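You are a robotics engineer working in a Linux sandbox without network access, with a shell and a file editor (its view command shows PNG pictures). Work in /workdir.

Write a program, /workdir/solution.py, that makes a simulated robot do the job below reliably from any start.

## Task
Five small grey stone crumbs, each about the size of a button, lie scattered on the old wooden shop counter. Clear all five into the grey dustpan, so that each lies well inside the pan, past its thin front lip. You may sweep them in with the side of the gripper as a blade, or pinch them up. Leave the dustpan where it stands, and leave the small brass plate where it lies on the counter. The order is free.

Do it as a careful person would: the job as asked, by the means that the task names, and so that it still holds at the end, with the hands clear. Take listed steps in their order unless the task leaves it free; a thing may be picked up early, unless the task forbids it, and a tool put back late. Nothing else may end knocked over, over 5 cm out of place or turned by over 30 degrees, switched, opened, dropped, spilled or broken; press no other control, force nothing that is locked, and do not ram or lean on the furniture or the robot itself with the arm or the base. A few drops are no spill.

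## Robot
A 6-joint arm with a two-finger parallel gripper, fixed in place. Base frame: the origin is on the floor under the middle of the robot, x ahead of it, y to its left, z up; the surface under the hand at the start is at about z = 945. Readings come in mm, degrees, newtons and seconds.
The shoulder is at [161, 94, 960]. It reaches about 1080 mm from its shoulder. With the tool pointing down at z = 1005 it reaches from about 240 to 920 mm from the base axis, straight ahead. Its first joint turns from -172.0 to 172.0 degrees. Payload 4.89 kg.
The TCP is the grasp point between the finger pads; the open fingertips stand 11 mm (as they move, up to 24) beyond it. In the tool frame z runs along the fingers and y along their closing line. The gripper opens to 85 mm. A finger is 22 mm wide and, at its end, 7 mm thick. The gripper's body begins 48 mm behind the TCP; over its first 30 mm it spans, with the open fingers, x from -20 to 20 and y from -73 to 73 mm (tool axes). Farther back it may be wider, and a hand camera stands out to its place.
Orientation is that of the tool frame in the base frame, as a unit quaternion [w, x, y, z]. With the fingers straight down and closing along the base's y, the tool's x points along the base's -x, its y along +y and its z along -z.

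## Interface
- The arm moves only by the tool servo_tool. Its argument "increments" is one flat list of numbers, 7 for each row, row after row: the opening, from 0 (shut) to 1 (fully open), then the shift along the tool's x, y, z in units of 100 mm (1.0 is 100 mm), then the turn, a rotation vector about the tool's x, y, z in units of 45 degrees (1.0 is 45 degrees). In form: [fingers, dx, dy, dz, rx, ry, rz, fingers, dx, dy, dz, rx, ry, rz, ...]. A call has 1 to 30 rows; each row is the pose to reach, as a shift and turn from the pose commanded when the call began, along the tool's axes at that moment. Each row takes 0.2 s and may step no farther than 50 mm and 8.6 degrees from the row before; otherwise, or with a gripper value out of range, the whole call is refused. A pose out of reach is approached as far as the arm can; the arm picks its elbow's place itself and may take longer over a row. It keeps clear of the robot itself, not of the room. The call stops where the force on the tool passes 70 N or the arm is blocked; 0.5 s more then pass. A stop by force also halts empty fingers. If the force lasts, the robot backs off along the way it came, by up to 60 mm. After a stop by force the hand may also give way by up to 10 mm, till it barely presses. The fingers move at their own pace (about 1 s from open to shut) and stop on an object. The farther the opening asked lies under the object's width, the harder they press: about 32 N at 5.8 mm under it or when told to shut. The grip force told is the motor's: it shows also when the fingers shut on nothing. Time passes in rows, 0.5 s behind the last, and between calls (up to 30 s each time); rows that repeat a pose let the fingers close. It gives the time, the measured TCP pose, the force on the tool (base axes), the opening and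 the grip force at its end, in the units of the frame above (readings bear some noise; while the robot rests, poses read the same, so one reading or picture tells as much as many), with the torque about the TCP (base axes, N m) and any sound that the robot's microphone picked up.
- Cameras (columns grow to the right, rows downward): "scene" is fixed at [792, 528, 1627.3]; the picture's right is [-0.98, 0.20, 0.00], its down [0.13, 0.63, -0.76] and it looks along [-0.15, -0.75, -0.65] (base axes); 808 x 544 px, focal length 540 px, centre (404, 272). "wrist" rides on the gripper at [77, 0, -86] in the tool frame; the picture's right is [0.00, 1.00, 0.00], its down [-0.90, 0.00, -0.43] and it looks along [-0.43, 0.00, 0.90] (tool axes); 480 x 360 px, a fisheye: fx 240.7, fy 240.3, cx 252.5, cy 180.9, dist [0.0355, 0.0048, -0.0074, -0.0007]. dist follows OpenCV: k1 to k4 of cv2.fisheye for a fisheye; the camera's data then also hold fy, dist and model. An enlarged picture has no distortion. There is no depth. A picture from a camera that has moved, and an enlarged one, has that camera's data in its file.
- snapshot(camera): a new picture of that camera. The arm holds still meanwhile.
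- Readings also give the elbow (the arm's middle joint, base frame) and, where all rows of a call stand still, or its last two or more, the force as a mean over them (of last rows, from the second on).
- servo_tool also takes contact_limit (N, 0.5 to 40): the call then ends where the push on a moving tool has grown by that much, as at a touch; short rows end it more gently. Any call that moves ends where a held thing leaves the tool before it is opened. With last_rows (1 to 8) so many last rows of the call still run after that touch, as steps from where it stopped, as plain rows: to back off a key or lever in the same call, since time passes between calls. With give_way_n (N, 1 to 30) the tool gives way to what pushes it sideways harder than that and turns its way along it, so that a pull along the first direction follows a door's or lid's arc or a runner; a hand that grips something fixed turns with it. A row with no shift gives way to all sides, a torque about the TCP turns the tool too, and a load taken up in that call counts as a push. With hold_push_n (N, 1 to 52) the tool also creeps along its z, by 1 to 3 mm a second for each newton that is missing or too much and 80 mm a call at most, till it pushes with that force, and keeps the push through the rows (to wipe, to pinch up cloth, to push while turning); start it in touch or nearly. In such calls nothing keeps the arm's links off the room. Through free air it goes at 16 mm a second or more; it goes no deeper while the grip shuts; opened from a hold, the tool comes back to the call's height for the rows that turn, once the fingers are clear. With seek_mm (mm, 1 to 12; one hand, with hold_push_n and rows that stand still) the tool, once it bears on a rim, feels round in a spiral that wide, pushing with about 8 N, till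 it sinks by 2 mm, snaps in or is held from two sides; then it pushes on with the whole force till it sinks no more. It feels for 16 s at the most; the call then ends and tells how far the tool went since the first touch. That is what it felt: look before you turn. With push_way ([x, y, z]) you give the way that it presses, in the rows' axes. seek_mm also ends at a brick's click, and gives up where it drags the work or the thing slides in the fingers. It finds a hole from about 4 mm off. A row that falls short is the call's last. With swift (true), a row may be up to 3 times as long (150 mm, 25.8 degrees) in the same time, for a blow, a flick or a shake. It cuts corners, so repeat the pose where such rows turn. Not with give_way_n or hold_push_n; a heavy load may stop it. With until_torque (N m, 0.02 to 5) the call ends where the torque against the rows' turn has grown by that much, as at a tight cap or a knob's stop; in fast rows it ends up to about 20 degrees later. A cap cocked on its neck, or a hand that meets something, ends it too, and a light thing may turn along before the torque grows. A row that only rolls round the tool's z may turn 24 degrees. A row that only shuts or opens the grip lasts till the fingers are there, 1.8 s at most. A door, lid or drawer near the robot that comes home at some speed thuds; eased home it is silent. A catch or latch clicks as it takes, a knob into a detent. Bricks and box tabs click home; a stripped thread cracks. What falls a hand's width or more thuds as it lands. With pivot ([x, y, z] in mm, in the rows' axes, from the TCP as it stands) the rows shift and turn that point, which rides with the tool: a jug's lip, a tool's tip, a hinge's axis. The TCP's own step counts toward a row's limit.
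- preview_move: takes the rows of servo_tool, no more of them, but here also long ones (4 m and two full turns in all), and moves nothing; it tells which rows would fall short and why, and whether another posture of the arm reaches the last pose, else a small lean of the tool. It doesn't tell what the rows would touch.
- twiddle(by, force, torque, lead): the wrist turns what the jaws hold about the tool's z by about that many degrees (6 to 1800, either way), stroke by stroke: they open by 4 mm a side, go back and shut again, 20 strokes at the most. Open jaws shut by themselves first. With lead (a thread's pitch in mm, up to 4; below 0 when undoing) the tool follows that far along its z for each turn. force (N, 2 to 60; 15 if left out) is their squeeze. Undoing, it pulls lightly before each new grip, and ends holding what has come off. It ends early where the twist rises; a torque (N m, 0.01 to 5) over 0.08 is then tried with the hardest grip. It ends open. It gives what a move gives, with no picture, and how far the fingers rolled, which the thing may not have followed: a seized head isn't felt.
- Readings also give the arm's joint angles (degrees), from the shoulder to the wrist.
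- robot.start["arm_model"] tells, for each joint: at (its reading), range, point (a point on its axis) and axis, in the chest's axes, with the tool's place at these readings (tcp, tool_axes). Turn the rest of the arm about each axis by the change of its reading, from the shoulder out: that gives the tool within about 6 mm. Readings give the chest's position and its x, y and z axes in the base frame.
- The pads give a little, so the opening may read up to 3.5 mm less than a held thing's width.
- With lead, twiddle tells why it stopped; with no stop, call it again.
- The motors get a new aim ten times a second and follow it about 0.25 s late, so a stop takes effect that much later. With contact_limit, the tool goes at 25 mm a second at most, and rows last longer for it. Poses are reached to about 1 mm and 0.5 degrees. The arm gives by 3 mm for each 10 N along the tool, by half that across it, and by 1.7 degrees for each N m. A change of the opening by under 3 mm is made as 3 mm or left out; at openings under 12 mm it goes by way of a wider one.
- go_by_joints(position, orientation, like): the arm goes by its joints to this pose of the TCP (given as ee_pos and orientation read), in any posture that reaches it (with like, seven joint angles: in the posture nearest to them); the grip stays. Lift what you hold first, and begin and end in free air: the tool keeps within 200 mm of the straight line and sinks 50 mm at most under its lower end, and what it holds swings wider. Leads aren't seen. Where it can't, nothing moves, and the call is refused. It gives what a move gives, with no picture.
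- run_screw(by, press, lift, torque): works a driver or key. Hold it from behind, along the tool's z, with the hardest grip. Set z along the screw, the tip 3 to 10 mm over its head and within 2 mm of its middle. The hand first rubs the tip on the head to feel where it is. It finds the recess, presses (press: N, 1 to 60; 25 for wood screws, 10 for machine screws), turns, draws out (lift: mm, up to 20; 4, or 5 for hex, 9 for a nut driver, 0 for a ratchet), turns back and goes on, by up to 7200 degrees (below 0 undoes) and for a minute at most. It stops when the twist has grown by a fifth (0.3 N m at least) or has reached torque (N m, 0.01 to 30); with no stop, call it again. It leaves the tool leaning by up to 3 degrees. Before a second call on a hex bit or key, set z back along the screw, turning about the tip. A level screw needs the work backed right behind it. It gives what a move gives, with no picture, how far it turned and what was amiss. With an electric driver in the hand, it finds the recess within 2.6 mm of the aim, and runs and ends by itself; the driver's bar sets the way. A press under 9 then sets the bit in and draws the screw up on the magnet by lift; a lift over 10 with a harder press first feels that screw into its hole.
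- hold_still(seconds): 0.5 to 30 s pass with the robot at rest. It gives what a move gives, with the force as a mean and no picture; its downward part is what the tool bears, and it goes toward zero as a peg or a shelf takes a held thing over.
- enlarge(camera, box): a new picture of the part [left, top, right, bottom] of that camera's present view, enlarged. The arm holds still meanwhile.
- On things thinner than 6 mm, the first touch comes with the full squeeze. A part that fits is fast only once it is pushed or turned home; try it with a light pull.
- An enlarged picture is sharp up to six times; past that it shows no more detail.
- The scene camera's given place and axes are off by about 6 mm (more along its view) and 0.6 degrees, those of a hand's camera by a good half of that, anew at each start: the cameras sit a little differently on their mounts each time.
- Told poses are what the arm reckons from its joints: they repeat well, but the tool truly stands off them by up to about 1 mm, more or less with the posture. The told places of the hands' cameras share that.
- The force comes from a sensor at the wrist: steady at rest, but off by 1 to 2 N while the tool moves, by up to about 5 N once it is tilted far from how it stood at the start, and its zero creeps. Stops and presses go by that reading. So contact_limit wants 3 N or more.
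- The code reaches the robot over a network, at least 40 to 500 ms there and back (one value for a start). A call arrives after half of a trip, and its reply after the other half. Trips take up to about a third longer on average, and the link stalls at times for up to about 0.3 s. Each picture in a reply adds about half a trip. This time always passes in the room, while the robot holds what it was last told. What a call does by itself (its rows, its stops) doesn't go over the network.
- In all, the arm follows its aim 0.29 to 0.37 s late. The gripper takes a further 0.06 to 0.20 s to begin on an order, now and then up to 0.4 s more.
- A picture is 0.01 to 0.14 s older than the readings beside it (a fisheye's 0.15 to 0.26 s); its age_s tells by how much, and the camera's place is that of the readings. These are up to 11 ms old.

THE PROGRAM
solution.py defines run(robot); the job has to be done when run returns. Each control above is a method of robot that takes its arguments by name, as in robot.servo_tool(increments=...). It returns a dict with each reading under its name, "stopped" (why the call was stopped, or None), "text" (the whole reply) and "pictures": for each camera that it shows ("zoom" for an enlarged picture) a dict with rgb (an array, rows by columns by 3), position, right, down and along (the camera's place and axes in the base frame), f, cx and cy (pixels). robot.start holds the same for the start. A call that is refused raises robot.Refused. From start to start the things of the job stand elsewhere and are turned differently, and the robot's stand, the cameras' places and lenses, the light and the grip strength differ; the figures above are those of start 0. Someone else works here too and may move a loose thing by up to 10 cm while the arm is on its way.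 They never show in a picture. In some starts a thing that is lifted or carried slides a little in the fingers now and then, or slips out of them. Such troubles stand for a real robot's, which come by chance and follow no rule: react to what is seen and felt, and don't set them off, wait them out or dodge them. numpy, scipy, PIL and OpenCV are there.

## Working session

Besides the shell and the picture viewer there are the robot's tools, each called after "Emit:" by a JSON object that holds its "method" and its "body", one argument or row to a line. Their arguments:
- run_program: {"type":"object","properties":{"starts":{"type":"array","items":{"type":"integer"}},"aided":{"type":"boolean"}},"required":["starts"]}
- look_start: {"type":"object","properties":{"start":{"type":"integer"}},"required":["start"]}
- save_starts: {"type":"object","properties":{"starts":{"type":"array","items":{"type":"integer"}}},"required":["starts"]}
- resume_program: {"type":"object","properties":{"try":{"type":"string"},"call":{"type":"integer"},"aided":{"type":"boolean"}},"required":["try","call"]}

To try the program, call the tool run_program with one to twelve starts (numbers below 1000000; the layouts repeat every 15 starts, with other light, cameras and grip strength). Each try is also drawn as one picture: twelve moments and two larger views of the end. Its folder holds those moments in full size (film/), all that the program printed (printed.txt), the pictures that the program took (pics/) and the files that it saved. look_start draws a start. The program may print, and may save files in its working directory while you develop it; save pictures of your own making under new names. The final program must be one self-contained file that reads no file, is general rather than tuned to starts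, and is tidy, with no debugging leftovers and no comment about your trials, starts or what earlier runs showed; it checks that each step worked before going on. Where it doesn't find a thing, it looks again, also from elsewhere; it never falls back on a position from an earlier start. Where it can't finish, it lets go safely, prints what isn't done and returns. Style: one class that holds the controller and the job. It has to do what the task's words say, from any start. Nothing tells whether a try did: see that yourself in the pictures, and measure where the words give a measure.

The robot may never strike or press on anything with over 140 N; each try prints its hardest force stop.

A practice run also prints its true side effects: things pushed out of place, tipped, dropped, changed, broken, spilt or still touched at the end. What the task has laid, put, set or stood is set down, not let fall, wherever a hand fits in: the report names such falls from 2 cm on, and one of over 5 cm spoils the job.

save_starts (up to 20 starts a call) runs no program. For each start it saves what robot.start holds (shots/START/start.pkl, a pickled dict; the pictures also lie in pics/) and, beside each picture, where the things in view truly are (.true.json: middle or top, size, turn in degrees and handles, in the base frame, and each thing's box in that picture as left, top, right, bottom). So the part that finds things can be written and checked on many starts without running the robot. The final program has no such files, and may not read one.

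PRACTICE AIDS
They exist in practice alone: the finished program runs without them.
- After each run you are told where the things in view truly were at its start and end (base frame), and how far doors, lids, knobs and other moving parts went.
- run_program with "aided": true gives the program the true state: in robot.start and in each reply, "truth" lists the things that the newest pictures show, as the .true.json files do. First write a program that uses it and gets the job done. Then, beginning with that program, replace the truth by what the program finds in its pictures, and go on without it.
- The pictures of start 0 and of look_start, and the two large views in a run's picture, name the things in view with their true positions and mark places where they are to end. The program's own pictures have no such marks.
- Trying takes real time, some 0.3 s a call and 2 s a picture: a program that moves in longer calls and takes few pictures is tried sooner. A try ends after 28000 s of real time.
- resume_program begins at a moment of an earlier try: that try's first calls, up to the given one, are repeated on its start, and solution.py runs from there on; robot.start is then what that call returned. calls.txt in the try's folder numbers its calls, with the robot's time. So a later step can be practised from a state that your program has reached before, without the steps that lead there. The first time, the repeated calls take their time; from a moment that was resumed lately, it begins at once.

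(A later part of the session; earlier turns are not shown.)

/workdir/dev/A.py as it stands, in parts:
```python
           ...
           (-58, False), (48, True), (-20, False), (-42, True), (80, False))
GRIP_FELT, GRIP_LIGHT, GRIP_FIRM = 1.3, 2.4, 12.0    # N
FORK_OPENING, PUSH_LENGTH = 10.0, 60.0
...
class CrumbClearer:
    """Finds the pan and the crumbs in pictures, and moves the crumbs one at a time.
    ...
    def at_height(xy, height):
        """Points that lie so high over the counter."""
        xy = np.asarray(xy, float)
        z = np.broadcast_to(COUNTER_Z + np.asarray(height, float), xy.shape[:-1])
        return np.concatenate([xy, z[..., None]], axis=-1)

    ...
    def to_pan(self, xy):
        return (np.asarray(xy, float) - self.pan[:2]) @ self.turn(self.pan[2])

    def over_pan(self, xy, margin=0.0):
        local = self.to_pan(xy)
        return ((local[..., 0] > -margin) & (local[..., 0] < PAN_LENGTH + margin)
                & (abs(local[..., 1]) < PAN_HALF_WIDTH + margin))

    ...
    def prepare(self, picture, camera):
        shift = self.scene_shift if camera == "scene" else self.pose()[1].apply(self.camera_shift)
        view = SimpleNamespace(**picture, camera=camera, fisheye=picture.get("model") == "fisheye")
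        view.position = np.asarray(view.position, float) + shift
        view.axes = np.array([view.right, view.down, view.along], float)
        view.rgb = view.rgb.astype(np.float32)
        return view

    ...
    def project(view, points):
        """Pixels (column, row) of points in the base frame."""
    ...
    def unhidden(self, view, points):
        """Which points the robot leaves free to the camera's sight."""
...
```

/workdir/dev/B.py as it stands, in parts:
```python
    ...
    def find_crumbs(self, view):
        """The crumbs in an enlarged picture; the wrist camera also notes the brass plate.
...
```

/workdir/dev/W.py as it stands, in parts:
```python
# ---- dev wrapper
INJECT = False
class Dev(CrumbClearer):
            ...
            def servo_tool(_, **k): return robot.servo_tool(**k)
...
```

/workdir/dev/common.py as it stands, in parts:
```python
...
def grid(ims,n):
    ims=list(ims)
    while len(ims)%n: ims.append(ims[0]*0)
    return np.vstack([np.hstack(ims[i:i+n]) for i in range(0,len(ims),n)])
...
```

```bash
cd /workdir && python3 dev/summ.py 'runs/016*'; grep -h -E 'see 95|squeeze|LOST|follow' runs/016_start5/log.txt | cut -c1-200 | head -50
```

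```text
== runs/016_start0
S6 P0 [ CAL True [1.6 2. 0. ]  27@-2L OK] P1 [ 29@-8L 29@-45L OK] P2 [ 30@28L 30@-16L 30@82L 30@8M OK] P3 [ W no] [ 32@12L OK] P4 [ 24@11L OK] P5 
326.5 END inside 5 pics 58  [[51, -60], [53, -1], [49, 58], [99, -28], [99, 31]]
== runs/016_start13
S7 P0 [ CAL True [1. 0.2 0. ]  24@-8L OK] P1 [ 29@-0L0 29@-47L OK] P2 [ W no] [ 27@1L OK] P3 [ 30@47L OK] P4 [ 32@22L 32@-23L 32@77L 32@20M 32@53L OK] P5 
292.6 END inside 5 pics 62  [[101, 73], [62, 43], [111, 15], [62, -15], [62, -72]]
== runs/016_start2
S7 P0 [ CAL True [-3.3 -3.2 0. ]  29@-23L 29@-56L 29@52L 29@-9M 29@29L 29@-61L OK] P1 [ 27@-16L OK] P2 [ 24@15L OK] P3 [ 32@20L OK] P4 [ W push833>766 30@38L 30@0L OK] P5 
400.7 END inside 5 pics 60  [[111, 47], [59, 74], [98, -11], [55, 16], [53, -41]]
== runs/016_start5
S7 P0 [ W no] [ CAL True [-2.4 -4.4 0. ]  24@-12L OK] P1 [ 29@-15L 29@-71L OK] P2 [ 27@-22L 27@-60L OK] P3 [ 30@39L 30@-28L 30@72L 30@13M OK] P4 [ 32@13L 32@-26L 32@63L OK] P5 
458.8 END inside 5 pics 62  [[110, 31], [61, 60], [100, -30], [54, 0], [60, -60]]
 19.1   see 95 [ 574. -748.] pic 19 
 25.4   see 95 [ 558. -423.] pic 21 (556,-423 p43 26x18 e[2 4])
 25.4   follow [-5.62  6.65 -0.04]
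 28.5   see 95 [ 557. -423.] pic 23 (556,-423 p44 26x19 e[2 4])
 32.1   see 95 [ 557. -423.] pic 24 (561,-427 p40 24x21 e[ 6 -1])
 38.0   see 95 [ 557. -423.] pic 25 (551,-425 p43 26x18 e[-3  1])
 41.1   see 95 [ 557. -423.] pic 26 (555,-428 p44 27x18 e[ 1 -1])
 51.6   squeeze L True 15.8>16.0/1.3 12.6>15.2/17.8 18.7>19.2/0.3 14.6>15.2/7.6 h 0.3
 72.5   see 95 [ 733. -123.] pic 29 (733,-129 p30 29x23 e[ 0 -1])
 72.5   follow [3. 3. 0.]
 77.6   see 95 [ 734. -130.] pic 31 (733,-130 p38 29x22 e[ 0 -1])
 95.1   squeeze L True 19.6>18.5/12.0 22.0>22.5/0.1 17.9>18.5/0.2 22.0>22.5/0.1 17.6>18.0/1.1 22.0>22.0/0.2 17.3>18.8/2.0 22.0>22.0/0.0 17.0>18.8/2.5 h 0.6
102.3   see 95 [ 734. -130.] pic 32 (733,-130 p32 27x23 e[ 0 -2])
104.4   see 95 [ 734. -130.] pic 33 (734,-129 p35 30x23 e[ 0 -2])
131.2   squeeze L True 22.9>20.5/3.2 17.3>20.0/16.9 23.5>23.2/0.0 19.4>20.5/1.8 23.5>23.2/0.1 19.1>19.5/23.3 23.5>23.2/0.1 19.5>20.5/2.2 23.5>24.0/0.1 19.2>20.5/2.4 23.5>24.0/0.1 18.9>20.0/24.0 23.5>2
153.1   see 95 [ 406. -370.] pic 36 (402,-373 p42 27x21 e[-1  0])
153.1   follow [3.  3.7 0. ]
156.0   see 95 [ 402. -374.] pic 38 (402,-373 p44 27x22 e[-1  0])
180.5   squeeze L True 19.6>20.0/0.2 16.4>19.2/15.3 22.7>22.0/0.0 18.6>19.2/0.7 22.7>23.2/0.0 18.3>18.8/1.4 22.7>22.8/0.0 18.0>18.8/1.4 22.7>22.5/0.1 17.7>18.5/1.7 22.7>22.5/0.0 17.4>18.0/1.0 22.7>22.
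185.2   see 95 [ 402. -374.] pic 39 (401,-373 p43 27x21 e[-1  1])
188.3   see 95 [ 401. -374.] pic 40 (401,-373 p38 27x22 e[0 1])
198.3   squeeze L True 22.0>22.8/2.2 18.8>22.8/16.6 26.3>26.5/0.1 22.2>22.8/8.2 h 0.2
217.9   see 95 [ 691. -523.] pic 43 (687,-530 p33 30x27 e[0 0])
217.9   follow None
222.9   see 95 [ 688. -530.] pic 45 (688,-530 p37 31x26 e[0 0])
247.8   squeeze L True 24.1>23.2/11.4 20.0>23.2/18.8 26.7>27.2/0.0 22.6>23.2/0.3 26.7>27.2/0.1 22.3>23.2/1.4 26.7>26.8/0.1 22.0>23.2/2.0 26.7>26.8/0.0 21.7>22.8/22.8 26.7>26.5/0.0 22.1>23.2/0.8 26.7>2
254.7   see 95 [ 688. -530.] pic 46 (687,-530 p33 30x27 e[-1  0])
257.4   see 95 [ 688. -530.] pic 47 (687,-531 p39 30x26 e[-1 -1])
282.8   squeeze L True 26.4>27.2/0.6 23.2>24.5/13.0 28.0>28.5/0.2 23.9>23.5/0.0 28.0>28.5/0.1 23.6>23.5/0.1 28.0>28.5/0.0 23.3>23.5/0.1 28.0>28.5/0.2 23.0>23.5/0.1 28.0>28.5/0.0 22.7>22.5/0.4 28.0>27.
287.7   see 95 [ 688. -530.] pic 48 (688,-531 p36 30x28 e[-1  0])
290.4   see 95 [ 688. -531.] pic 49 (688,-531 p33 31x27 e[-1  0])
314.5   squeeze L True 26.7>26.5/8.4 23.3>25.5/17.8 29.0>29.5/0.0 24.9>25.2/0.0 29.0>29.5/0.0 24.6>24.8/0.1 29.0>28.8/0.2 24.3>24.8/0.0 29.0>28.8/0.1 24.0>24.5/0.5 29.0>29.2/0.1 23.7>24.0/0.1 29.0>29.
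319.7   see 95 [ 688. -531.] pic 50 (688,-530 p32 31x27 e[0 0])
323.8   see 95 [ 688. -530.] pic 51 (688,-530 p40 31x26 e[1 0])
331.0   squeeze M True 23.2>23.5/1.4 20.0>22.5/18.7 h 0.1
349.6   see 95 [ 530. -254.] pic 54 (529,-259 p48 30x23 e[1 0])
349.6   follow [3.  3.7 0. ]
354.2   see 95 [ 530. -260.] pic 56 (529,-259 p39 31x22 e[1 1])
380.4   squeeze L True 19.2>20.0/1.8 16.0>19.2/18.4 22.7>22.8/0.0 18.6>18.8/0.2 22.7>22.8/0.0 18.3>18.8/1.6 22.7>22.8/0.1 18.0>18.8/2.4 22.7>22.8/0.0 17.7>18.8/16.9 22.7>22.8/0.1 18.1>19.2/1.2 22.7>22
388.2   see 95 [ 530. -260.] pic 57 (529,-260 p43 31x23 e[0 1])
391.7   see 95 [ 529. -260.] pic 58 (528,-260 p38 32x22 e[0 0])
417.0   squeeze L True 23.9>24.5/1.6 20.7>24.0/16.5 27.5>27.5/0.0 23.4>24.5/1.0 27.5>28.0/0.1 23.1>24.0/1.5 27.5>27.5/0.0 22.8>24.0/1.3 27.5>27.5/0.1 22.5>22.8/0.0 27.5>27.5/0.1 22.2>22.8/0.1 27.5>27.
422.9   see 95 [ 529. -260.] pic 59 (528,-260 p50 30x23 e[0 1])
425.8   see 95 [ 528. -260.] pic 60 (527,-259 p38 31x23 e[0 1])
444.4   squeeze L True 25.2>25.2/0.1 22.0>22.5/0.1 18.8>20.5/4.0 15.6>20.5/17.6 24.0>24.5/0.0 19.9>20.5/0.1 24.0>24.5/0.0 19.6>20.5/1.7 24.0>24.0/0.1 19.3>20.5/2.8 h 1.2
```

```bash
cd /workdir && sed -i 's/GRIP_FELT, GRIP_LIGHT, GRIP_FIRM = 1.3, 2.4, 12.0/GRIP_FELT, GRIP_LIGHT, GRIP_FIRM = 0.9, 2.0, 12.0/' dev/A.py && cat dev/A.py dev/B.py dev/W.py | sed 's/^INJECT = False/INJECT = True/' > solution.py && python3 -c "import solution"
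```

```text
(no output)
```

Emit:
{"method": "run_program", "body": {
  "starts": [4,8,14,6,12,3],
  "aided": true
}}

```text
start 4: the program ran to its end; ended at 440 s after 425 calls; force stops 0; side effects: none; picture: runs/017_start4/film.png
truly, at the start (base frame, mm): screed lump middle [700.0, -98.0, 949.0], turned -68.0 degrees; dustpan middle [667.0, -525.0, 977.0], turned 165.0 degrees; screed lump middle [835.0, -90.0, 950.0], turned 123.0 degrees; screed lump middle [443.0, -239.0, 950.0], turned -37.0 degrees; screed lump middle [847.0, 180.0, 950.0], turned 58.0 degrees; screed lump middle [808.0, -261.0, 950.0], turned -138.0 degrees; brass hanger plate middle [472.0, -193.0, 946.0], turned 135.0 degrees
truly, at the end (base frame, mm): screed lump middle [665.0, -523.0, 953.0], turned -40.0 degrees; dustpan middle [667.0, -525.0, 977.0], turned 165.0 degrees; screed lump middle [560.0, -351.0, 950.0], turned 153.0 degrees; screed lump middle [507.0, -520.0, 953.0], turned -14.0 degrees; screed lump middle [513.0, -417.0, 950.0], turned -45.0 degrees; screed lump middle [566.0, -381.0, 960.0], turned 135.0 degrees
Not done: 4 of the crumbs are not in the pan.

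start 8: the program ran to its end; ended at 603 s after 557 calls; force stops 0; side effects: none; picture: runs/017_start8/film.png
truly, at the start (base frame, mm): screed lump middle [554.0, -141.0, 949.0], turned 134.0 degrees; dustpan middle [596.0, -509.0, 977.0], turned 176.0 degrees; screed lump middle [644.0, -41.0, 950.0], turned -25.0 degrees; screed lump middle [602.0, -134.0, 950.0], turned 47.0 degrees; screed lump middle [748.0, -194.0, 950.0], turned 150.0 degrees; screed lump middle [839.0, -314.0, 950.0], turned -19.0 degrees; brass hanger plate middle [384.0, -186.0, 946.0], turned 135.0 degrees
truly, at the end (base frame, mm): screed lump middle [590.0, -510.0, 953.0], turned 137.0 degrees; dustpan middle [596.0, -509.0, 977.0], turned 177.0 degrees; screed lump middle [408.0, -521.0, 950.0], turned -20.0 degrees; screed lump middle [469.0, -357.0, 950.0], turned 103.0 degrees; screed lump middle [498.0, -360.0, 950.0], turned -11.0 degrees; screed lump middle [587.0, -443.0, 954.0], turned 87.0 degrees; brass hanger plate middle [384.0, -186.0, 946.0], turned 135.0 degrees
Not done: 3 of the crumbs are not in the pan.

start 14: the program ran to its end; ended at 618 s after 469 calls; force stops 0; side effects: none; picture: runs/017_start14/film.png
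truly, at the start (base frame, mm): screed lump middle [622.0, -31.0, 949.0], turned -143.0 degrees; dustpan middle [502.0, -487.0, 977.0], turned 157.0 degrees; screed lump middle [439.0, -75.0, 950.0], turned 122.0 degrees; screed lump middle [570.0, 20.0, 950.0], turned 17.0 degrees; screed lump middle [849.0, 35.0, 950.0], turned 120.0 degrees; screed lump middle [683.0, -299.0, 950.0], turned 172.0 degrees; brass hanger plate middle [383.0, -211.0, 946.0], turned 135.0 degrees
truly, at the end (base frame, mm): screed lump middle [341.0, -414.0, 950.0], turned 169.0 degrees; dustpan middle [503.0, -489.0, 977.0], turned 158.0 degrees; screed lump middle [317.0, -538.0, 955.0], turned 150.0 degrees; screed lump middle [500.0, -491.0, 954.0], turned -87.0 degrees; screed lump middle [329.0, -483.0, 951.0], turned 98.0 degrees; screed lump middle [310.0, -514.0, 952.0], turned 82.0 degrees
Not done: 4 of the crumbs are not in the pan.

start 6: the program ran to its end; ended at 683 s after 506 calls; force stops 1, the hardest at 70 N; side effects: none; picture: runs/017_start6/film.png
truly, at the start (base frame, mm): screed lump middle [674.0, -7.0, 949.0], turned 89.0 degrees; dustpan middle [407.0, -531.0, 977.0], turned -120.0 degrees; screed lump middle [536.0, -32.0, 950.0], turned 81.0 degrees; screed lump middle [551.0, 39.0, 950.0], turned 174.0 degrees; screed lump middle [763.0, -150.0, 950.0], turned 137.0 degrees; screed lump middle [524.0, -225.0, 950.0], turned -63.0 degrees
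truly, at the end (base frame, mm): screed lump middle [360.0, -524.0, 953.0], turned 122.0 degrees; dustpan middle [407.0, -532.0, 977.0], turned -120.0 degrees; screed lump middle [413.0, -553.0, 953.0], turned 132.0 degrees; screed lump middle [286.0, -656.0, 952.0], turned 110.0 degrees; screed lump middle [451.0, -638.0, 953.0], turned -52.0 degrees; screed lump middle [278.0, -672.0, 956.0], turned -100.0 degrees
Not done: 2 of the crumbs are not in the pan.

start 12: the program ran to its end; ended at 483 s after 411 calls; force stops 0; side effects: none; picture: runs/017_start12/film.png
truly, at the start (base frame, mm): screed lump middle [639.0, 16.0, 949.0], turned 104.0 degrees; dustpan middle [764.0, -457.0, 977.0], turned -151.0 degrees; screed lump middle [717.0, -112.0, 950.0], turned -62.0 degrees; screed lump middle [593.0, 35.0, 950.0], turned -122.0 degrees; screed lump middle [806.0, 149.0, 950.0], turned -140.0 degrees; screed lump middle [725.0, -174.0, 950.0], turned -54.0 degrees; brass hanger plate middle [547.0, -118.0, 946.0], turned 135.0 degrees
truly, at the end (base frame, mm): screed lump middle [557.0, -419.0, 952.0], turned 135.0 degrees; dustpan middle [764.0, -458.0, 977.0], turned -151.0 degrees; screed lump middle [743.0, -452.0, 953.0], turned -171.0 degrees; screed lump middle [632.0, -550.0, 953.0], turned -83.0 degrees; screed lump middle [652.0, -583.0, 952.0], turned -166.0 degrees; screed lump middle [577.0, -484.0, 951.0], turned -58.0 degrees
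Not done: 4 of the crumbs are not in the pan.

start 3: the program ran to its end; ended at 464 s after 467 calls; force stops 0; side effects: none; picture: runs/017_start3/film.png
truly, at the start (base frame, mm): screed lump middle [573.0, -171.0, 949.0], turned 22.0 degrees; dustpan middle [495.0, -417.0, 977.0], turned -50.0 degrees; screed lump middle [724.0, -260.0, 950.0], turned 162.0 degrees; screed lump middle [618.0, -14.0, 950.0], turned -108.0 degrees; screed lump middle [727.0, -126.0, 950.0], turned -136.0 degrees; screed lump middle [790.0, -188.0, 950.0], turned 82.0 degrees; brass hanger plate middle [354.0, -226.0, 946.0], turned 135.0 degrees
truly, at the end (base frame, mm): dustpan middle [493.0, -415.0, 977.0], turned -50.0 degrees; screed lump middle [452.0, -462.0, 954.0], turned -90.0 degrees; screed lump middle [498.0, -426.0, 953.0], turned 72.0 degrees
Not done: 3 of the crumbs are not in the pan.
```

```bash
cd /workdir && python3 dev/summ.py 'runs/017*' | sed -E 's/(W ){4,}/W.. /g'; ls runs/017*/look*.pkl | wc -l; grep -B6 -A3 -i 'force' runs/017_start6/log.txt | cut -c1-190 | head -30
```

```text
== runs/017_start12
S7 P0 [ CAL True [-4.6 -1.9 0. ]  27@-2L OK] INJECT [ 200 -126 ] P0 W [ 32@-34L 32@61L OK] INJECT [200 13 ] P0 W [ W no] [ 29@-3M 29@32L 29@-61L OK] P1 [ 30@20L OK] INJECT [219 -67 ] P1 W [ 24@-44L OK] INJECT [199 55 ] P1 W [ 24@40f5L0 W no] [ W no] [ no] [ W no] P1 S0 S2 [ W no] [ W no] W.. P! P! S3 [ W no] [ W no] [ no] S1 [ no] W.. [ W no] 
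483.2 END inside 1 pics 169  [[62, -12]]
== runs/017_start14
S6 P0 [ CAL True [ 0.8 -1.3 0. ]  30@22L OK] INJECT [210 98 ] P0 W [ no] [ 27@-50L OK] INJECT [221 -9 ] P0 W [ 32@60L OK] P1 [ W no] [ 29@17L 29@-33L 29@75L 29@39M 29@39L 29@-49L OK] INJECT [192 113 ] P1 W [ 24@73M 24@-1L OK] INJECT [199 52 ] P1 W [ 24@-46f6M 24@80f4L0 W no] P1 S0 S0 W.. [ W no] [ W no] W.. P1 S1 [ no] S0 W.. [ W no] [ W no] W.. 
618.3 END inside 1 pics 197  [[51, 1]]
== runs/017_start3
S7 P0 [ CAL True [-2.4 -0. 0. ]  29@2L0 29@-51L OK] INJECT [210 22 ] P0 W [ 30@-86L 30@45M OK] INJECT [166 117 ] P0 W [ 30@63f7L OK] P1 [ W no] [ 24@0L OK] INJECT [155 -98 ] P1 W [ 24@-54f7L OK] INJECT [ 193 -132 ] P1 W [ W no] [ W no] [ 32@62L 32@16M 32@54L OK] P2 [ 27@-26L OK] INJECT [207 -64 ] P2 W [ W no] P2 S0 S0 W W W [ W no] W.. P! P! S2 [ no] [ no] S0 W W W [ W no] W.. [ W no] [ W no] W.. [ W no] W.. 
463.8 END inside 2 pics 197  [[51, -60], [56, -2]]
== runs/017_start4
S5 P0 [ CAL True [-0.8 -3. 0. ]  24@-10L OK] INJECT [222 -61 ] P0 W [ W no] [ 32@-35L OK] INJECT [201 35 ] P0 W [ W no] [ 27@63L 27@5M OK] P1 [ 29@-5L OK] INJECT [ 194 -139 ] P1 W [ 30@-46L 30@66L 30@5M OK] INJECT [ 169 -115 ] P1 W P1 S2 [ W no] [ W no] S0 W.. [ W no] W.. P1 S3 [ W no] [ W no] [ W no] S0 W.. 
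440.1 END inside 1 pics 194  [[51, -3]]
== runs/017_start6
S5 P0 [ CAL True [ 0.9 -0.5 0. ]  24@6L OK] INJECT [155 112 ] P0 W [ 24@-37f7L0 W no] [ 29@50L OK] INJECT [168 116 ] P1 W [ noaim noaim noaim noaim noaim noaim noaim noaim noaim noaim 29@67f7L OK] INJECT [195 136 ] P1 W [ W push833>862 29@-50l9L OK] INJECT [184 15 ] P1 W [ 29@39f7L 29@-14f7M OK] P2 [ 32@16L OK] INJECT [210 -45 ] P2 W [ 30@-23L noaim 30@30M OK] INJECT [227 -42 ] P2 W [ 27@10L OK] P3 P3 S1 [ W no] S0 W.. P3 S0 S0 W.. [ W no] W.. 
682.2 END inside 3 pics 218  [[60, -47], [58, 12], [114, 93]]
== runs/017_start8
S5 P0 [ W no] [ CAL True [-1.4 4.5 0. ]  24@4L0 W no] [ 29@-44L OK] INJECT [227 20 ] P0 W [ W no] [ 32@54L OK] INJECT [ 184 -139 ] P0 W [ 27@5M OK] P1 [ 24@16L OK] INJECT [ 168 -126 ] P1 W [ W no] [ W push841>774 30@-31L 30@75L 30@19M OK] INJECT [ 150 -111 ] P1 W [ 30@80f7L 30@83f7L0 30@54f7M OK] P2 [ W no] [ W no] [ W no] [ W no] P2 S1 [ W no] S0 W.. [ 29@-72L0 W no] W.. [ W no] W W [ W no] [ W no] P! P! S5 [ no] [ no] [ W no] [ W no] [ W no] [ no] [ W no] S0 W.. [ W no] W.. [ no] W.. [ W no] W.. 
602.8 END inside 2 pics 213  [[54, -67], [46, 1]]
188
 26.5   see 95 [ 765. -149.] pic 25 (764,-148 p17 24x19 e[2 1])
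 30.1   see 95 [ 765. -149.] pic 26 (764,-149 p23 24x19 e[1 0])
 35.9   see 95 [ 765. -149.] pic 27 (763,-147 p16 25x21 e[0 2])
 35.9 CAL True [ 0.9 -0.5  0. ] scene [7. 4. 0.]
 40.4   see 95 [ 765. -149.] pic 28 (763,-148 p19 24x17 e[1 1])
 40.4  pinch [ 764. -149.] k 24 turn 0 real 6 twist -25 lean 0 floor 0 open 32 cost 1 tilt 0
 44.1    move [ 764. -149.  964.] [-37.   0.] NO tip h -0.2 w 30.8 g 0.0 F [0.2, -0.4, 1.1] stopped in row 1: the force on the tool  str 656
 51.0   squeeze L True 15.0>15.0/0.3 11.8>15.0/17.3 18.5>18.5/0.6 14.4>15.0/3.5 h 0.6
 52.5    move [ 764. -149.  986.] [-37.   0.] ok tip h 16.5 w 15.0 g 3.6 F [-0.1, 0.2, -0.1]  str 663
 52.5 PICKED
--
 72.2   see 150 [ 449. -685.] pic 31 (416,-676 p33 25x17 e[ 0 -1])
 72.2 FETCH [ 416. -676.] r 764 pan [164.  81.]
 74.5   see 95 [ 416. -676.] pic 32 (418,-677 p33 26x17 e[ 2 -2])
 74.5   follow [ 4.92 -5.07 -0.05]
 77.3   see 95 [ 418. -677.] pic 34 (416,-677 p33 26x18 e[ 1 -2])
 77.3  pinch [ 417. -677.] k 24 turn -42 real -37 twist -25 lean 0 floor 7 open 36 cost 24 tilt 172
 81.1    move [ 417. -677.  971.] [-87.   0.] NO tip h 6.4 w 36.8 g 0.1 F [0.4, -0.5, 1.1] stopped in row 1: the force on the tool  str 702
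 90.4   squeeze L False 18.5>18.9/0.5 15.3>14.7/0.0 11.5>11.9/0.1 8.3>8.0/0.1 4.8>3.5/0.1 h 7.9
 94.9   see 95 [ 418. -677.] pic 35 (452,-637 p33 25x17 e[2 0])
 97.1   see 150 [ 418. -677.] pic 36 (450,-636 p33 24x17 e[1 0])
 97.1 NOPICK
 97.1 FETCH [546. -35.] r 488 pan [-457. -124.]
102.2   see 95 [546. -35.] pic 37 (535,-31 p16 29x22 e[0 0]) (550,38 p18 34x22 e[0 0])
102.2   follow [ 4.56 -2.   -0.01]
105.7   see 95 [536. -32.] pic 39 (550,38 p19 33x21 e[-1  0]) (536,-31 p14 29x23 e[0 0])
105.7  pinch [537. -31.] k 29 turn 55 real 50 twist -45 lean 0 floor 0 open 39 cost 1 tilt 0
109.4    move [537. -31. 964.] [-49.   0.] NO tip h -0.9 w 35.3 g 0.2 F [0.3, 0.7, 2.6] stopped in row 1: the force on the tool  str 436
115.0   squeeze L True 22.2>22.8/1.2 19.0>22.4/17.3 25.9>26.2/0.0 21.8>22.4/2.1 h 0.5
116.5    move [537. -32. 986.] [-49.   0.] ok tip h 14.5 w 22.4 g 2.2 F [0.0, 0.1, -0.4]  str 449
```

```bash
cd /workdir && cat dev/A.py dev/B.py > dev/cur.py && cat > dev/t5.py <<'EOF'
import sys,time; sys.path.insert(0,'dev')
from common import *
from types import SimpleNamespace
import cur as S
def looks(pats):
    for pat in pats:
      for d in sorted(glob.glob(pat)):
        s=int(d.split('start')[1]); st=pickle.load(open(f'shots/{s%15}/start.pkl','rb'))
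        for f in sorted(glob.glob(d+'/look*.pkl')):
            L=pickle.load(open(f,'rb')); j=S.CrumbClearer(SimpleNamespace(start=st))
            j.state=L['state']; j.__dict__.update(L['me'])
            yield f,j,j.prepare(L['pic'],'wrist'),L
if __name__=='__main__':
    ims=[];fps=[];n=0;errs=[];seen=set()
    for f,j,v,L in looks(sys.argv[1:]):
        cr=j.find_crumbs(v); h,w=v.rgb.shape[:2]
        T=[t for t in L['truth'] if 'lump' in t['name']]
        def crop(P,txt):
            uv=j.project(v,np.array(P,float)); k=np.linalg.norm(P-v.position)/v.f; r=int(40/k)
            im=v.rgb.clip(0,255).astype(np.uint8).copy()
            for c in cr: cv2.polylines(im,[j.project(v,j.at_height(c.outline,4.0+4*j.over_pan(c.xy))).astype(np.int32)],True,(255,0,0),1)
            im=cv2.resize(cv2.getRectSubPix(im,(2*r,2*r),tuple(map(float,uv))),(150,150),interpolation=cv2.INTER_AREA)
            cv2.putText(im,txt,(2,11),0,0.36,(255,255,0),1); return im
        for t in T:
            P=np.array(t['centre']); uv=j.project(v,P)
            if not(45<uv[0]<w-45 and 45<uv[1]<h-45) or not j.over_pan(P[:2],40) or not j.unhidden(v,P+[*(14*(P[:2]-v.position[:2])/np.linalg.norm(P[:2]-v.position[:2])),0]): continue
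            n+=1
            m=[c for c in cr if np.linalg.norm(c.xy-P[:2])<12 and c.peak>S.CLEAR]
            if m: errs.append((L['half'],min(np.linalg.norm(c.xy-P[:2]) for c in m)))
            if not m or (L['half']<100 and errs[-1][1]>4.5):
                key=(f.split('/')[1],L['half'],*(P[:2]//8))
                if key in seen: continue
                seen.add(key); ims.append(crop(P,'%s:%s h%d %d,%d%s'%(f.split('start')[1].split('/')[0],f[-7:-4],L['half'],*j.to_pan(P[:2]),'*' if m else '')))
        for c in cr:
            if c.peak>S.CLEAR and j.over_pan(c.xy,40) and min([np.linalg.norm(c.xy-t['centre'][:2]) for t in T]+[99])>14:
                fps.append(crop(j.at_height(c.xy,5),'FP %s:%s %d,%d'%(f.split('start')[1].split('/')[0],f[-7:-4],*j.to_pan(c.xy))))
    e=np.array(errs); print('crumbs',n,'found',len(e),'distinct bad',len(ims),'fp',len(fps),'close err',np.percentile(e[e[:,0]<100,1],[50,90,100]).round(1))
    sel=lambda a,k:[a[i] for i in np.unique(np.linspace(0,len(a)-1,k).astype(int))] if a else []
    al=sel(ims,40)+sel(fps,8)
    if al: cv2.imwrite('dev/o.png',grid(al,8)[...,::-1])
EOF
time python3 dev/t5.py 'runs/017*'
```

```text
crumbs 417 found 165 distinct bad 66 fp 2 close err [1.6 5.1 5.6]
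real	0m27.873s
user	0m24.669s
sys	0m1.069s
```

View /workdir/dev/o.png

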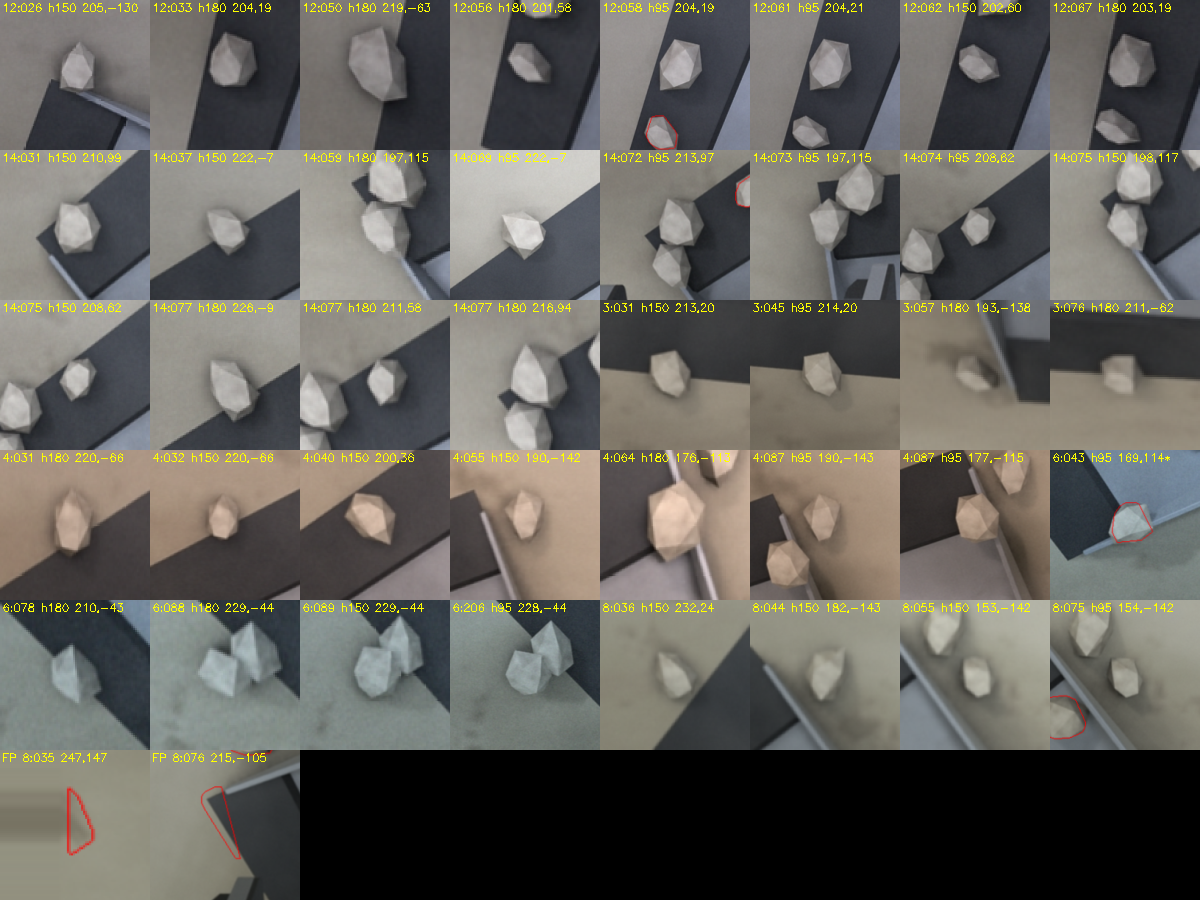

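```bash
cd /workdir && grep -n -B7 -A2 -E 'passed|70 N|backed' runs/017_start6/log.txt | cut -c1-210 | head -20; grep -n -i -E '70' runs/017_start6/calls.txt | head -3 | cut -c1-250; awk '/ F \[/{s=$0; sub(/.* F \[/,"",s); sub(/\].*/,"",s); split(s,a,", "); if (a[1]^2+a[2]^2+a[3]^2>100) print NR": "substr($0,1,170)}' runs/017_start6/log.txt; grep -n -m3 -B3 'PAN False' runs/017_start12/log.txt | cut -c1-160
```

```text
53:53 70.0 s enlarge
70:70 93.2 s servo_tool
170:170 229.4 s servo_tool
175-387.3    move [ 195. -416. 1184.] [-72.   0.] NO tip h 206.0 w 84.8 g 0.1 F [0.5, -0.5, 0.5]  str 564
176-392.0    move [ 856.  304. 1174.] [21. 20.] NO tip h 206.0 w 84.8 g 0.0 F [0.6, -0.5, 0.5]  str 782
177-392.9    move [ 665. -454. 1145.] [-37.  15.] NO tip h 206.0 w 84.8 g 0.1 F [0.4, -0.6, 0.7]  str 705
178:392.9 PAN False [ 800.81 -434.2     3.65] [ 0.1  3.5 -0.1] lean 17 inside [[62, -17]]
179-393.8    move [ 379.  -83. 1322.] [ 0. -0.] NO tip h 205.9 w 84.8 g 0.1 F [0.5, -0.5, 0.5]  str 639
180-395.1    move [ 662. -450. 1145.] [-37.  15.] NO tip h 205.9 w 84.8 g 0.0 F [0.3, -0.7, 0.3]  str 701
181:395.1 PAN False [ 797.75 -429.68    3.65] [-3.   7.9  0. ] lean 17 inside [[62, -12]]
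```

```bash
cd /workdir && sed -n '160,186p' runs/017_start12/log.txt | cut -c1-150; grep -c 'NO tip h 2' runs/017*/log.txt; grep -n -B12 -A3 'PUSH' runs/017_start6/log.txt | cut -c1-200; grep -h -o 'stopped.*' runs/017_start6/log.txt | cut -c1-42 | sort | uniq -c
```

```text
352.0   see 150 [934.  36.] pic 104 
354.9   see 150 [784. 183.] pic 105 
357.9   see 150 [637.  33.] pic 106 
360.2   see 150 [ 489. -116.] pic 107 
362.4   see 150 [ 342. -266.] pic 108 
365.4   see 150 [ 492. -413.] pic 109 
367.7   see 150 [ 345. -563.] pic 110 
369.9   see 150 [ 495. -710.] pic 111 
372.9   see 150 [ 642. -561.] pic 112 (737,-449 p33 27x19 e[-6  3])
376.8   see 150 [ 347. -860.] pic 113 (461,-931 p12 29x20 e[-191 -348]) (560,-936 p13 40x14 e[ -91 -353]) (289,-1027 p13 18x13 e[-363 -445])
378.6   see 150 [ 198. -713.] pic 114 (62,-789 p12 16x12 e[-514 -306])
380.7   see 150 [  48. -566.] pic 115 
382.3    move [ -99. -716. 1184.] [-103.    0.] NO tip h 215.4 w 84.8 g 0.1 F [0.2, 0.2, 0.5]  str 777
384.2   see 150 [  50. -863.] pic 116 (147,-992 p13 23x11 e[-504 -409])
386.4    move [-222. -796. 1176.] [-110.   18.] NO tip h 205.7 w 84.8 g 0.1 F [0.7, -0.5, 0.5]  str 783
387.3    move [ 195. -416. 1184.] [-72.   0.] NO tip h 206.0 w 84.8 g 0.1 F [0.5, -0.5, 0.5]  str 564
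392.0    move [ 856.  304. 1174.] [21. 20.] NO tip h 206.0 w 84.8 g 0.0 F [0.6, -0.5, 0.5]  str 782
392.9    move [ 665. -454. 1145.] [-37.  15.] NO tip h 206.0 w 84.8 g 0.1 F [0.4, -0.6, 0.7]  str 705
392.9 PAN False [ 800.81 -434.2     3.65] [ 0.1  3.5 -0.1] lean 17 inside [[62, -17]]
393.8    move [ 379.  -83. 1322.] [ 0. -0.] NO tip h 205.9 w 84.8 g 0.1 F [0.5, -0.5, 0.5]  str 639
395.1    move [ 662. -450. 1145.] [-37.  15.] NO tip h 205.9 w 84.8 g 0.0 F [0.3, -0.7, 0.3]  str 701
395.1 PAN False [ 797.75 -429.68    3.65] [-3.   7.9  0. ] lean 17 inside [[62, -12]]
395.1 SCAN 14 (-102,-625 p15 18x14 e[-659 -206]) (68,-782 p15 19x13 e[-508 -299]) (155,-988 p18 29x12 e[-497 -406])
395.1 FETCH [ 155. -989.] r 993 pan [833. 177.]
405.0   see 95 [ 155. -989.] pic 132 
407.2   see 150 [ 155. -989.] pic 133 (284,-1029 p13 18x12 e[-367 -447]) (259,-1102 p11 22x13 e[-392 -519])
407.2 NOPICK
runs/017_start12/log.txt:9
runs/017_start14/log.txt:8
runs/017_start3/log.txt:13
runs/017_start4/log.txt:6
runs/017_start6/log.txt:6
runs/017_start8/log.txt:21
91-190.7    move [ 449. -730. 1002.] [-62.   0.] ok tip h 32.6 w 19.9 g 3.4 F [0.2, -0.2, 0.1]  str 772
92-191.8    move [ 449. -730.  986.] [-62.   0.] ok tip h 17.7 w 19.9 g 3.4 F [0.0, 0.1, -0.2]  str 766
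93-193.5 INJECT [195. 136.]
94-196.8   see 180 [ 375. -586.] pic 57 (454,-638 p33 27x17 e[ 3 -3])
95-196.8 PAN True [ 428.82 -491.83    4.2 ] [0.2 2.6 0.6] lean 15 inside [[115, 94]]
96-199.8   see 150 [ 449. -731.] pic 58 (451,-635 p33 25x17 e[0 1]) (453,-734 p15 32x23 e[0 0])
97-199.8 FETCH [ 453. -735.] r 833 pan [199. 140.]
98-202.1   see 95 [ 453. -735.] pic 59 (452,-636 p33 22x16 e[ 1 -1]) (452,-734 p14 29x20 e[-1  0])
99-202.1   follow [ 1.43 -2.37 -0.02]
100-204.9   see 150 [ 452. -735.] pic 61 (450,-635 p33 24x17 e[0 0]) (451,-734 p16 30x22 e[-1  0])
101-211.6    move [ 473. -709.  965.] [-128.    7.] NO tip h 0.6 w 10.5 g 0.1 F [-0.7, 0.3, 1.2] stopped in row 1: the force on the tool  str 739
102-216.2    move [ 432. -762.  973.] [-128.    7.] ok tip h 2.7 w 10.5 g 0.1 F [0.1, 0.7, 1.6]  str 765
103:217.8  PUSH [ 452. -735.] [ 412. -787.] r 833>862
104-220.4   see 95 [ 412. -787.] pic 62 (421,-777 p15 30x23 e[-1  1])
105-223.8   see 95 [ 421. -778.] pic 63 (421,-778 p16 29x22 e[0 1])
106-223.8  pinch [ 420. -781.] k 29 turn -42 real -50 twist -60 lean 9 floor 0 open 39 cost 4 tilt 0
     14 stopped in row 1: the force on the tool  s
      1 stopped in row 3: the force on the tool  s
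```

```bash
cd /workdir && grep -n -B4 -A3 'in row 3' runs/017_start6/log.txt | cut -c1-200; for s in 14 3 4 6 8; do echo $s; grep -E 'NO tip h [0-9]{2,3}\.' runs/017_start$s/log.txt | grep -v stopped| sed -E 's/ w [0-9.]+ g.*str/ str/; s/ +/ /g' | head -7; done; grep -E ' 38[0-9]\.| 39[0-5]\.' runs/017_start12/calls.txt | tr '\n' ';'
```

```text
122-258.9   see 95 [ 352. -657.] pic 69 (352,-655 p33 29x21 e[0 1])
123-258.9  pinch [ 352. -655.] k 29 turn 55 real 39 twist 85 lean 0 floor 7 open 37 cost 23 tilt 10
124-262.7    move [ 352. -655.  971.] [19.  0.] NO tip h 6.4 w 37.1 g 0.0 F [-0.3, -0.1, 1.5] stopped in row 1: the force on the tool  str 656
125-282.0   squeeze L True 20.3>19.9/0.7 16.7>18.9/6.2 13.5>17.1/18.1 20.6>19.9/0.1 16.5>24.1/0.8 20.6>20.3/0.5 16.2>17.1/30.4 20.6>20.3/0.2 16.6>24.5/1.2 20.6>20.6/0.0 16.3>18.5/6.8 h 8.1
126:283.3    move [ 352. -654.  993.] [19. -0.] NO tip h 13.2 w 16.4 g 0.0 F [-0.2, -0.5, 0.3] stopped in row 3: the force on the tool  str 665
127-289.5   see 95 [ 352. -657.] pic 70 (350,-654 p33 29x20 e[0 0]) (452,-638 p33 25x10 e[ 1 -1])
128-292.9   see 95 [ 351. -654.] pic 71 (351,-653 p33 30x20 e[0 1])
129-292.9  pinch [ 351. -654.] k 29 turn 0 real -14 twist 60 lean 0 floor 7 open 34 cost 23 tilt 10
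14
 67.3 move [ 74. -351. 1054.] [-88. 0.] NO tip h 94.0 str 406
 68.4 move [ 74. -351. 1184.] [-88. 0.] NO tip h 99.2 str 519
177.2 move [439. -76. 987.] [-41. 0.] NO tip h 16.0 str 378
282.3 move [440. -77. 986.] [4. 0.] NO tip h 14.6 str 377
333.3 move [851. 36. 986.] [12. -0.] NO tip h 17.1 str 733
497.0 move [-133. -688. 1184.] [-106. 0.] NO tip h 215.6 str 762
498.1 move [ 16. -539. 1184.] [-95. 0.] NO tip h 215.1 str 631
3
 76.6 move [ 790. -187. 986.] [-4. 0.] NO tip h 15.4 str 696
375.9 move [-116. -715. 1184.] [-104. 0.] NO tip h 215.1 str 780
377.6 move [-241. -792. 1176.] [-111. 18.] NO tip h 215.3 str 785
381.8 move [ 866. 280. 1174.] [19. 20.] NO tip h 214.0 str 783
382.6 move [ 497. -430. 1145.] [-45. 15.] NO tip h 214.0 str 589
383.5 move [ 438. -181. 1254.] [0. 0.] NO tip h 214.0 str 614
384.7 move [ 496. -430. 1145.] [-45. 15.] NO tip h 214.0 str 589
4
220.6 move [ 806. -262. 985.] [-5. 0.] NO tip h 12.9 str 730
357.1 move [-221. -797. 1176.] [-109. 18.] NO tip h 214.2 str 783
430.8 move [ -98. -717. 1184.] [-102. 0.] NO tip h 215.1 str 778
434.7 move [-221. -797. 1176.] [-109. 18.] NO tip h 205.4 str 783
435.6 move [ 343. -267. 1184.] [-43. 0.] NO tip h 205.5 str 538
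440.1 move [ 858. 303. 1174.] [21. 20.] NO tip h 205.5 str 783
6
385.5 move [ 526. -225. 986.] [-86. 0.] NO tip h 14.5 str 483
571.6 move [-139. -686. 1184.] [-106. 0.] NO tip h 213.6 str 762
572.7 move [ 10. -539. 1184.] [-95. 0.] NO tip h 213.4 str 631
573.8 move [-263. -770. 1177.] [-113. 16.] NO tip h 213.5 str 783
653.9 move [-139. -686. 1184.] [-106. 0.] NO tip h 214.2 str 762
655.0 move [ 10. -539. 1184.] [-95. 0.] NO tip h 214.4 str 631
656.1 move [-263. -770. 1177.] [-113. 16.] NO tip h 214.3 str 783
8
223.3 move [ 790. -296. 988.] [-37. 0.] NO tip h 12.9 str 728
448.6 move [ -99. -716. 1184.] [-103. 0.] NO tip h 215.1 str 777
474.7 move [-221. -796. 1176.] [-109. 18.] NO tip h 205.8 str 783
479.3 move [ 637. 33. 1184.] [3. 0.] NO tip h 205.9 str 658
483.8 move [ 787. -114. 1184.] [-9. 0.] NO tip h 205.9 str 779
488.4 move [ 872. -242. 1177.] [-17. 16.] NO tip h 205.9 str 793
493.0 move [ 784. 183. 1184.] [14. 0.] NO tip h 205.9 str 789
311 380.7 s servo_tool;312 380.8 s enlarge;313 382.3 s servo_tool;314 384.2 s servo_tool;315 384.3 s enlarge;316 386.4 s servo_tool;317 387.3 s servo_tool;318 388.3 s servo_tool;319 389.2 s servo_tool;320 390.1 s servo_tool;321 391.0 s servo_tool;322 392.0 s servo_tool;323 392.9 s servo_tool;324 393.8 s servo_tool;325 393.9 s snapshot;326 395.1 s servo_tool;327 395.2 s enlarge;328 395.8 s enlarge;
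```

```bash
cd /workdir && cp solution.py dev/last_inject.py && cat > solution.py <<'EOF'
import numpy as np
from scipy.spatial.transform import Rotation
def run(robot):
    s = robot.start
    print(s['text'][:900])
    def go(target, yaw, lean, preview, n=8):
        nonlocal s
        w,x,y,z = s['orientation']; tool = Rotation.from_quat([x,y,z,w]); tcp = np.array(s['ee_pos'])
        goal = Rotation.from_euler('ZY',[np.radians(yaw), np.pi-np.radians(lean)])
        rv = (tool.inv()*goal).as_rotvec(); sh = tool.inv().apply(np.array(target)-tcp)
        n = 2+int(max(np.linalg.norm(sh)/40, np.linalg.norm(rv)/0.12))
        rows = []
        for t in np.linspace(0,1,n+1)[1:]: rows += [1.0,*(t*sh/100).tolist(),*(t*rv/(np.pi/4)).tolist()]
        if preview: print('PRE', robot.preview_move(increments=rows)['text'][:700])
        else:
            s = robot.servo_tool(increments=rows); print('GO', s['stopped'], s['text'][:700])
    go([195,-416,1184],-72,0,True)
    go([195,-416,1184],-72,0,False)
EOF
```

```text
(no output)
```

Emit:
{"method": "resume_program", "body": {
  "try": "runs/017_start12",
  "call": 316
}}

```text
start 12: the program ran to its end; ended at 387 s after 2 calls; force stops 0; side effects: none; picture: runs/018_start12/film.png
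truly, at the start (base frame, mm): screed lump middle [639.0, 16.0, 949.0], turned 104.0 degrees; dustpan middle [764.0, -457.0, 977.0], turned -151.0 degrees; screed lump middle [717.0, -112.0, 950.0], turned -62.0 degrees; screed lump middle [593.0, 35.0, 950.0], turned -122.0 degrees; screed lump middle [806.0, 149.0, 950.0], turned -140.0 degrees; screed lump middle [725.0, -174.0, 950.0], turned -54.0 degrees; brass hanger plate middle [547.0, -118.0, 946.0], turned 135.0 degrees
truly, at the end (base frame, mm): screed lump middle [557.0, -419.0, 952.0], turned 135.0 degrees; dustpan middle [764.0, -458.0, 977.0], turned -151.0 degrees; screed lump middle [743.0, -452.0, 953.0], turned -171.0 degrees; screed lump middle [632.0, -550.0, 953.0], turned -83.0 degrees; screed lump middle [652.0, -583.0, 952.0], turned -166.0 degrees; screed lump middle [577.0, -484.0, 951.0], turned -58.0 degrees
clock: 386.4
ee_pos: [-146.7, -800.3, 1176.7]
orientation: [0.088, 0.783, 0.605, -0.112]
force: [0.7, -0.5, 0.5]
moment: [0.09, 0.1, -0.03]
width: 84.8
gripper_force: 0.0
joint angles: [-114.7, 39.3, 0.0, 37.2, 92.6, 87.1, -9.6]
elbow: [-46.1, -247.0, 1289.1]
out of reach, approached as far as the arm can: row 6 (row 6: the arm would meet the robot's body; short by 37.0 mm and 3.0 degrees)
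joints allow a turn about the tool's z of: [180.0, -160.0]
chest position: [-0.1, 0.1, 959.9]
chest axes: [[1.0, -0.0001, 0.0], [0.0001, 1.0, 0.0], [0.0, 0.0, 1.0]]
PRE would fall short: row 1, 2, 3, 4, 5, 6, 7, 8, 9, 10, 11, 12, 13, 14 (row 1: the arm would meet the robot's body; short by 37.0 mm and 3.0 degrees; another posture of the arm reaches the last pose)
GO None clock: 387.4
ee_pos: [-146.4, -800.3, 1177.0]
orientation: [0.088, 0.783, 0.605, -0.113]
force: [0.5, -0.6, 0.4]
moment: [0.11, 0.07, -0.03]
width: 84.8
gripper_force: 0.1
joint angles: [-114.6, 39.2, 0.0, 37.2, 92.7, 87.2, -9.6]
elbow: [-46.1, -247.0, 1289.1]
out of reach, approached as far as the arm can: row 1 (row 1: the arm would meet the robot's body; short by 37.0 mm and 3.0 degrees)
joints allow a turn about the tool's z of: [180.0, -160.0]
chest position: [-0.1, 0.1, 959.9]
chest axes: [[1.0, 0.0, 0.0], [0.0, 1.0, 0.0], [0.0, 0.0, 1.0]]
```

```bash
cd /workdir && cat > solution.py <<'EOF'
import numpy as np, re
from scipy.spatial.transform import Rotation
def run(robot):
    s = robot.start
    w,x,y,z = s['orientation']; tool = Rotation.from_quat([x,y,z,w]); tcp = np.array(s['ee_pos'])
    for sign in (-1, 1):
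      for h, tw in ((0,0),(85,0),(215,0),(0,85),(0,-85)):
        out = []
        for r in (260, 300, 350, 400, 500, 600, 700, 780):
            rows = []; B = -28 + sign*np.arange(0, 30)*4
            for b in B:
                a = np.radians(b); p = np.array([60+r*np.cos(a), r*np.sin(a), 969+h])
                goal = Rotation.from_euler('ZY',[a+np.radians(tw), np.pi])
                rv = np.array([0,0,-(a+np.radians(tw))]); rv = (tool.inv()*goal).as_rotvec()
                rows += [1.0,*(tool.inv().apply(p-tcp)/100).tolist(),*(rv/(np.pi/4)).tolist()]
            try: t = robot.preview_move(increments=rows)['text']
            except robot.Refused as e: out.append('ref'); continue
            m = re.search(r'short: row (\d+)[^(]*\(row \d+: ([^;]*)', t)
            out.append('%d:%s' % (r, 'ok' if not m else '%d%s' % (B[int(m.group(1))-1], 'b' if 'body' in m.group(2) else '('+m.group(2)[:25]+')')))
        print(sign, h, tw, *out)
EOF
```

```text
(no output)
```

Emit:
{"method": "run_program", "body": {
  "starts": [12],
  "aided": true
}}

```text
start 12: the program ran to its end; ended at 9 s after 80 calls; force stops 0; side effects: none; picture: runs/019_start12/film.png
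truly, at the start (base frame, mm): screed lump middle [639.0, 16.0, 949.0], turned 104.0 degrees; dustpan middle [764.0, -457.0, 977.0], turned -151.0 degrees; screed lump middle [717.0, -112.0, 950.0], turned -62.0 degrees; screed lump middle [593.0, 35.0, 950.0], turned -122.0 degrees; screed lump middle [806.0, 149.0, 950.0], turned -140.0 degrees; screed lump middle [725.0, -174.0, 950.0], turned -54.0 degrees; brass hanger plate middle [547.0, -118.0, 946.0], turned 135.0 degrees
truly, at the end (base frame, mm): screed lump middle [639.0, 16.0, 949.0], turned 104.0 degrees; dustpan middle [764.0, -457.0, 977.0], turned -151.0 degrees; screed lump middle [717.0, -112.0, 950.0], turned -62.0 degrees; screed lump middle [593.0, 35.0, 950.0], turned -122.0 degrees; screed lump middle [806.0, 149.0, 950.0], turned -140.0 degrees; screed lump middle [725.0, -174.0, 950.0], turned -54.0 degrees; brass hanger plate middle [547.0, -118.0, 946.0], turned 135.0 degrees
-1 0 0 260:-120b 300:-88b 350:-88b 400:-88b 500:-100b 600:-100b 700:-104b 780:-108b
-1 85 0 260:-120b 300:-88b 350:-88b 400:-88b 500:-100b 600:-100b 700:-100b 780:-108b
-1 215 0 260:-116b 300:-88b 350:-88b 400:-88b 500:-100b 600:-104b 700:-104b 780:-124b
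-1 0 85 260:-112b 300:-88b 350:-88b 400:-88b 500:-100b 600:-100b 700:-104b 780:-108b
-1 0 -85 260:-96(joint 6 at its end (1 is ) 300:-88b 350:-88b 400:-88b 500:-96(joint 6 at its end (1 is ) 600:-96(joint 6 at its end (1 is ) 700:-96(joint 6 at its end (1 is ) 780:-96(joint 6 at its end (1 is )
1 0 0 260:60b 300:60b 350:64b 400:ok 500:ok 600:ok 700:ok 780:ok
1 85 0 260:60b 300:60b 350:60b 400:ok 500:ok 600:ok 700:ok 780:ok
1 215 0 260:60b 300:60b 350:60b 400:ok 500:ok 600:ok 700:ok 780:ok
1 0 85 260:60b 300:60b 350:64b 400:ok 500:ok 600:ok 700:ok 780:ok
1 0 -85 260:60b 300:60b 350:64b 400:ok 500:ok 600:ok 700:ok 780:ok
```

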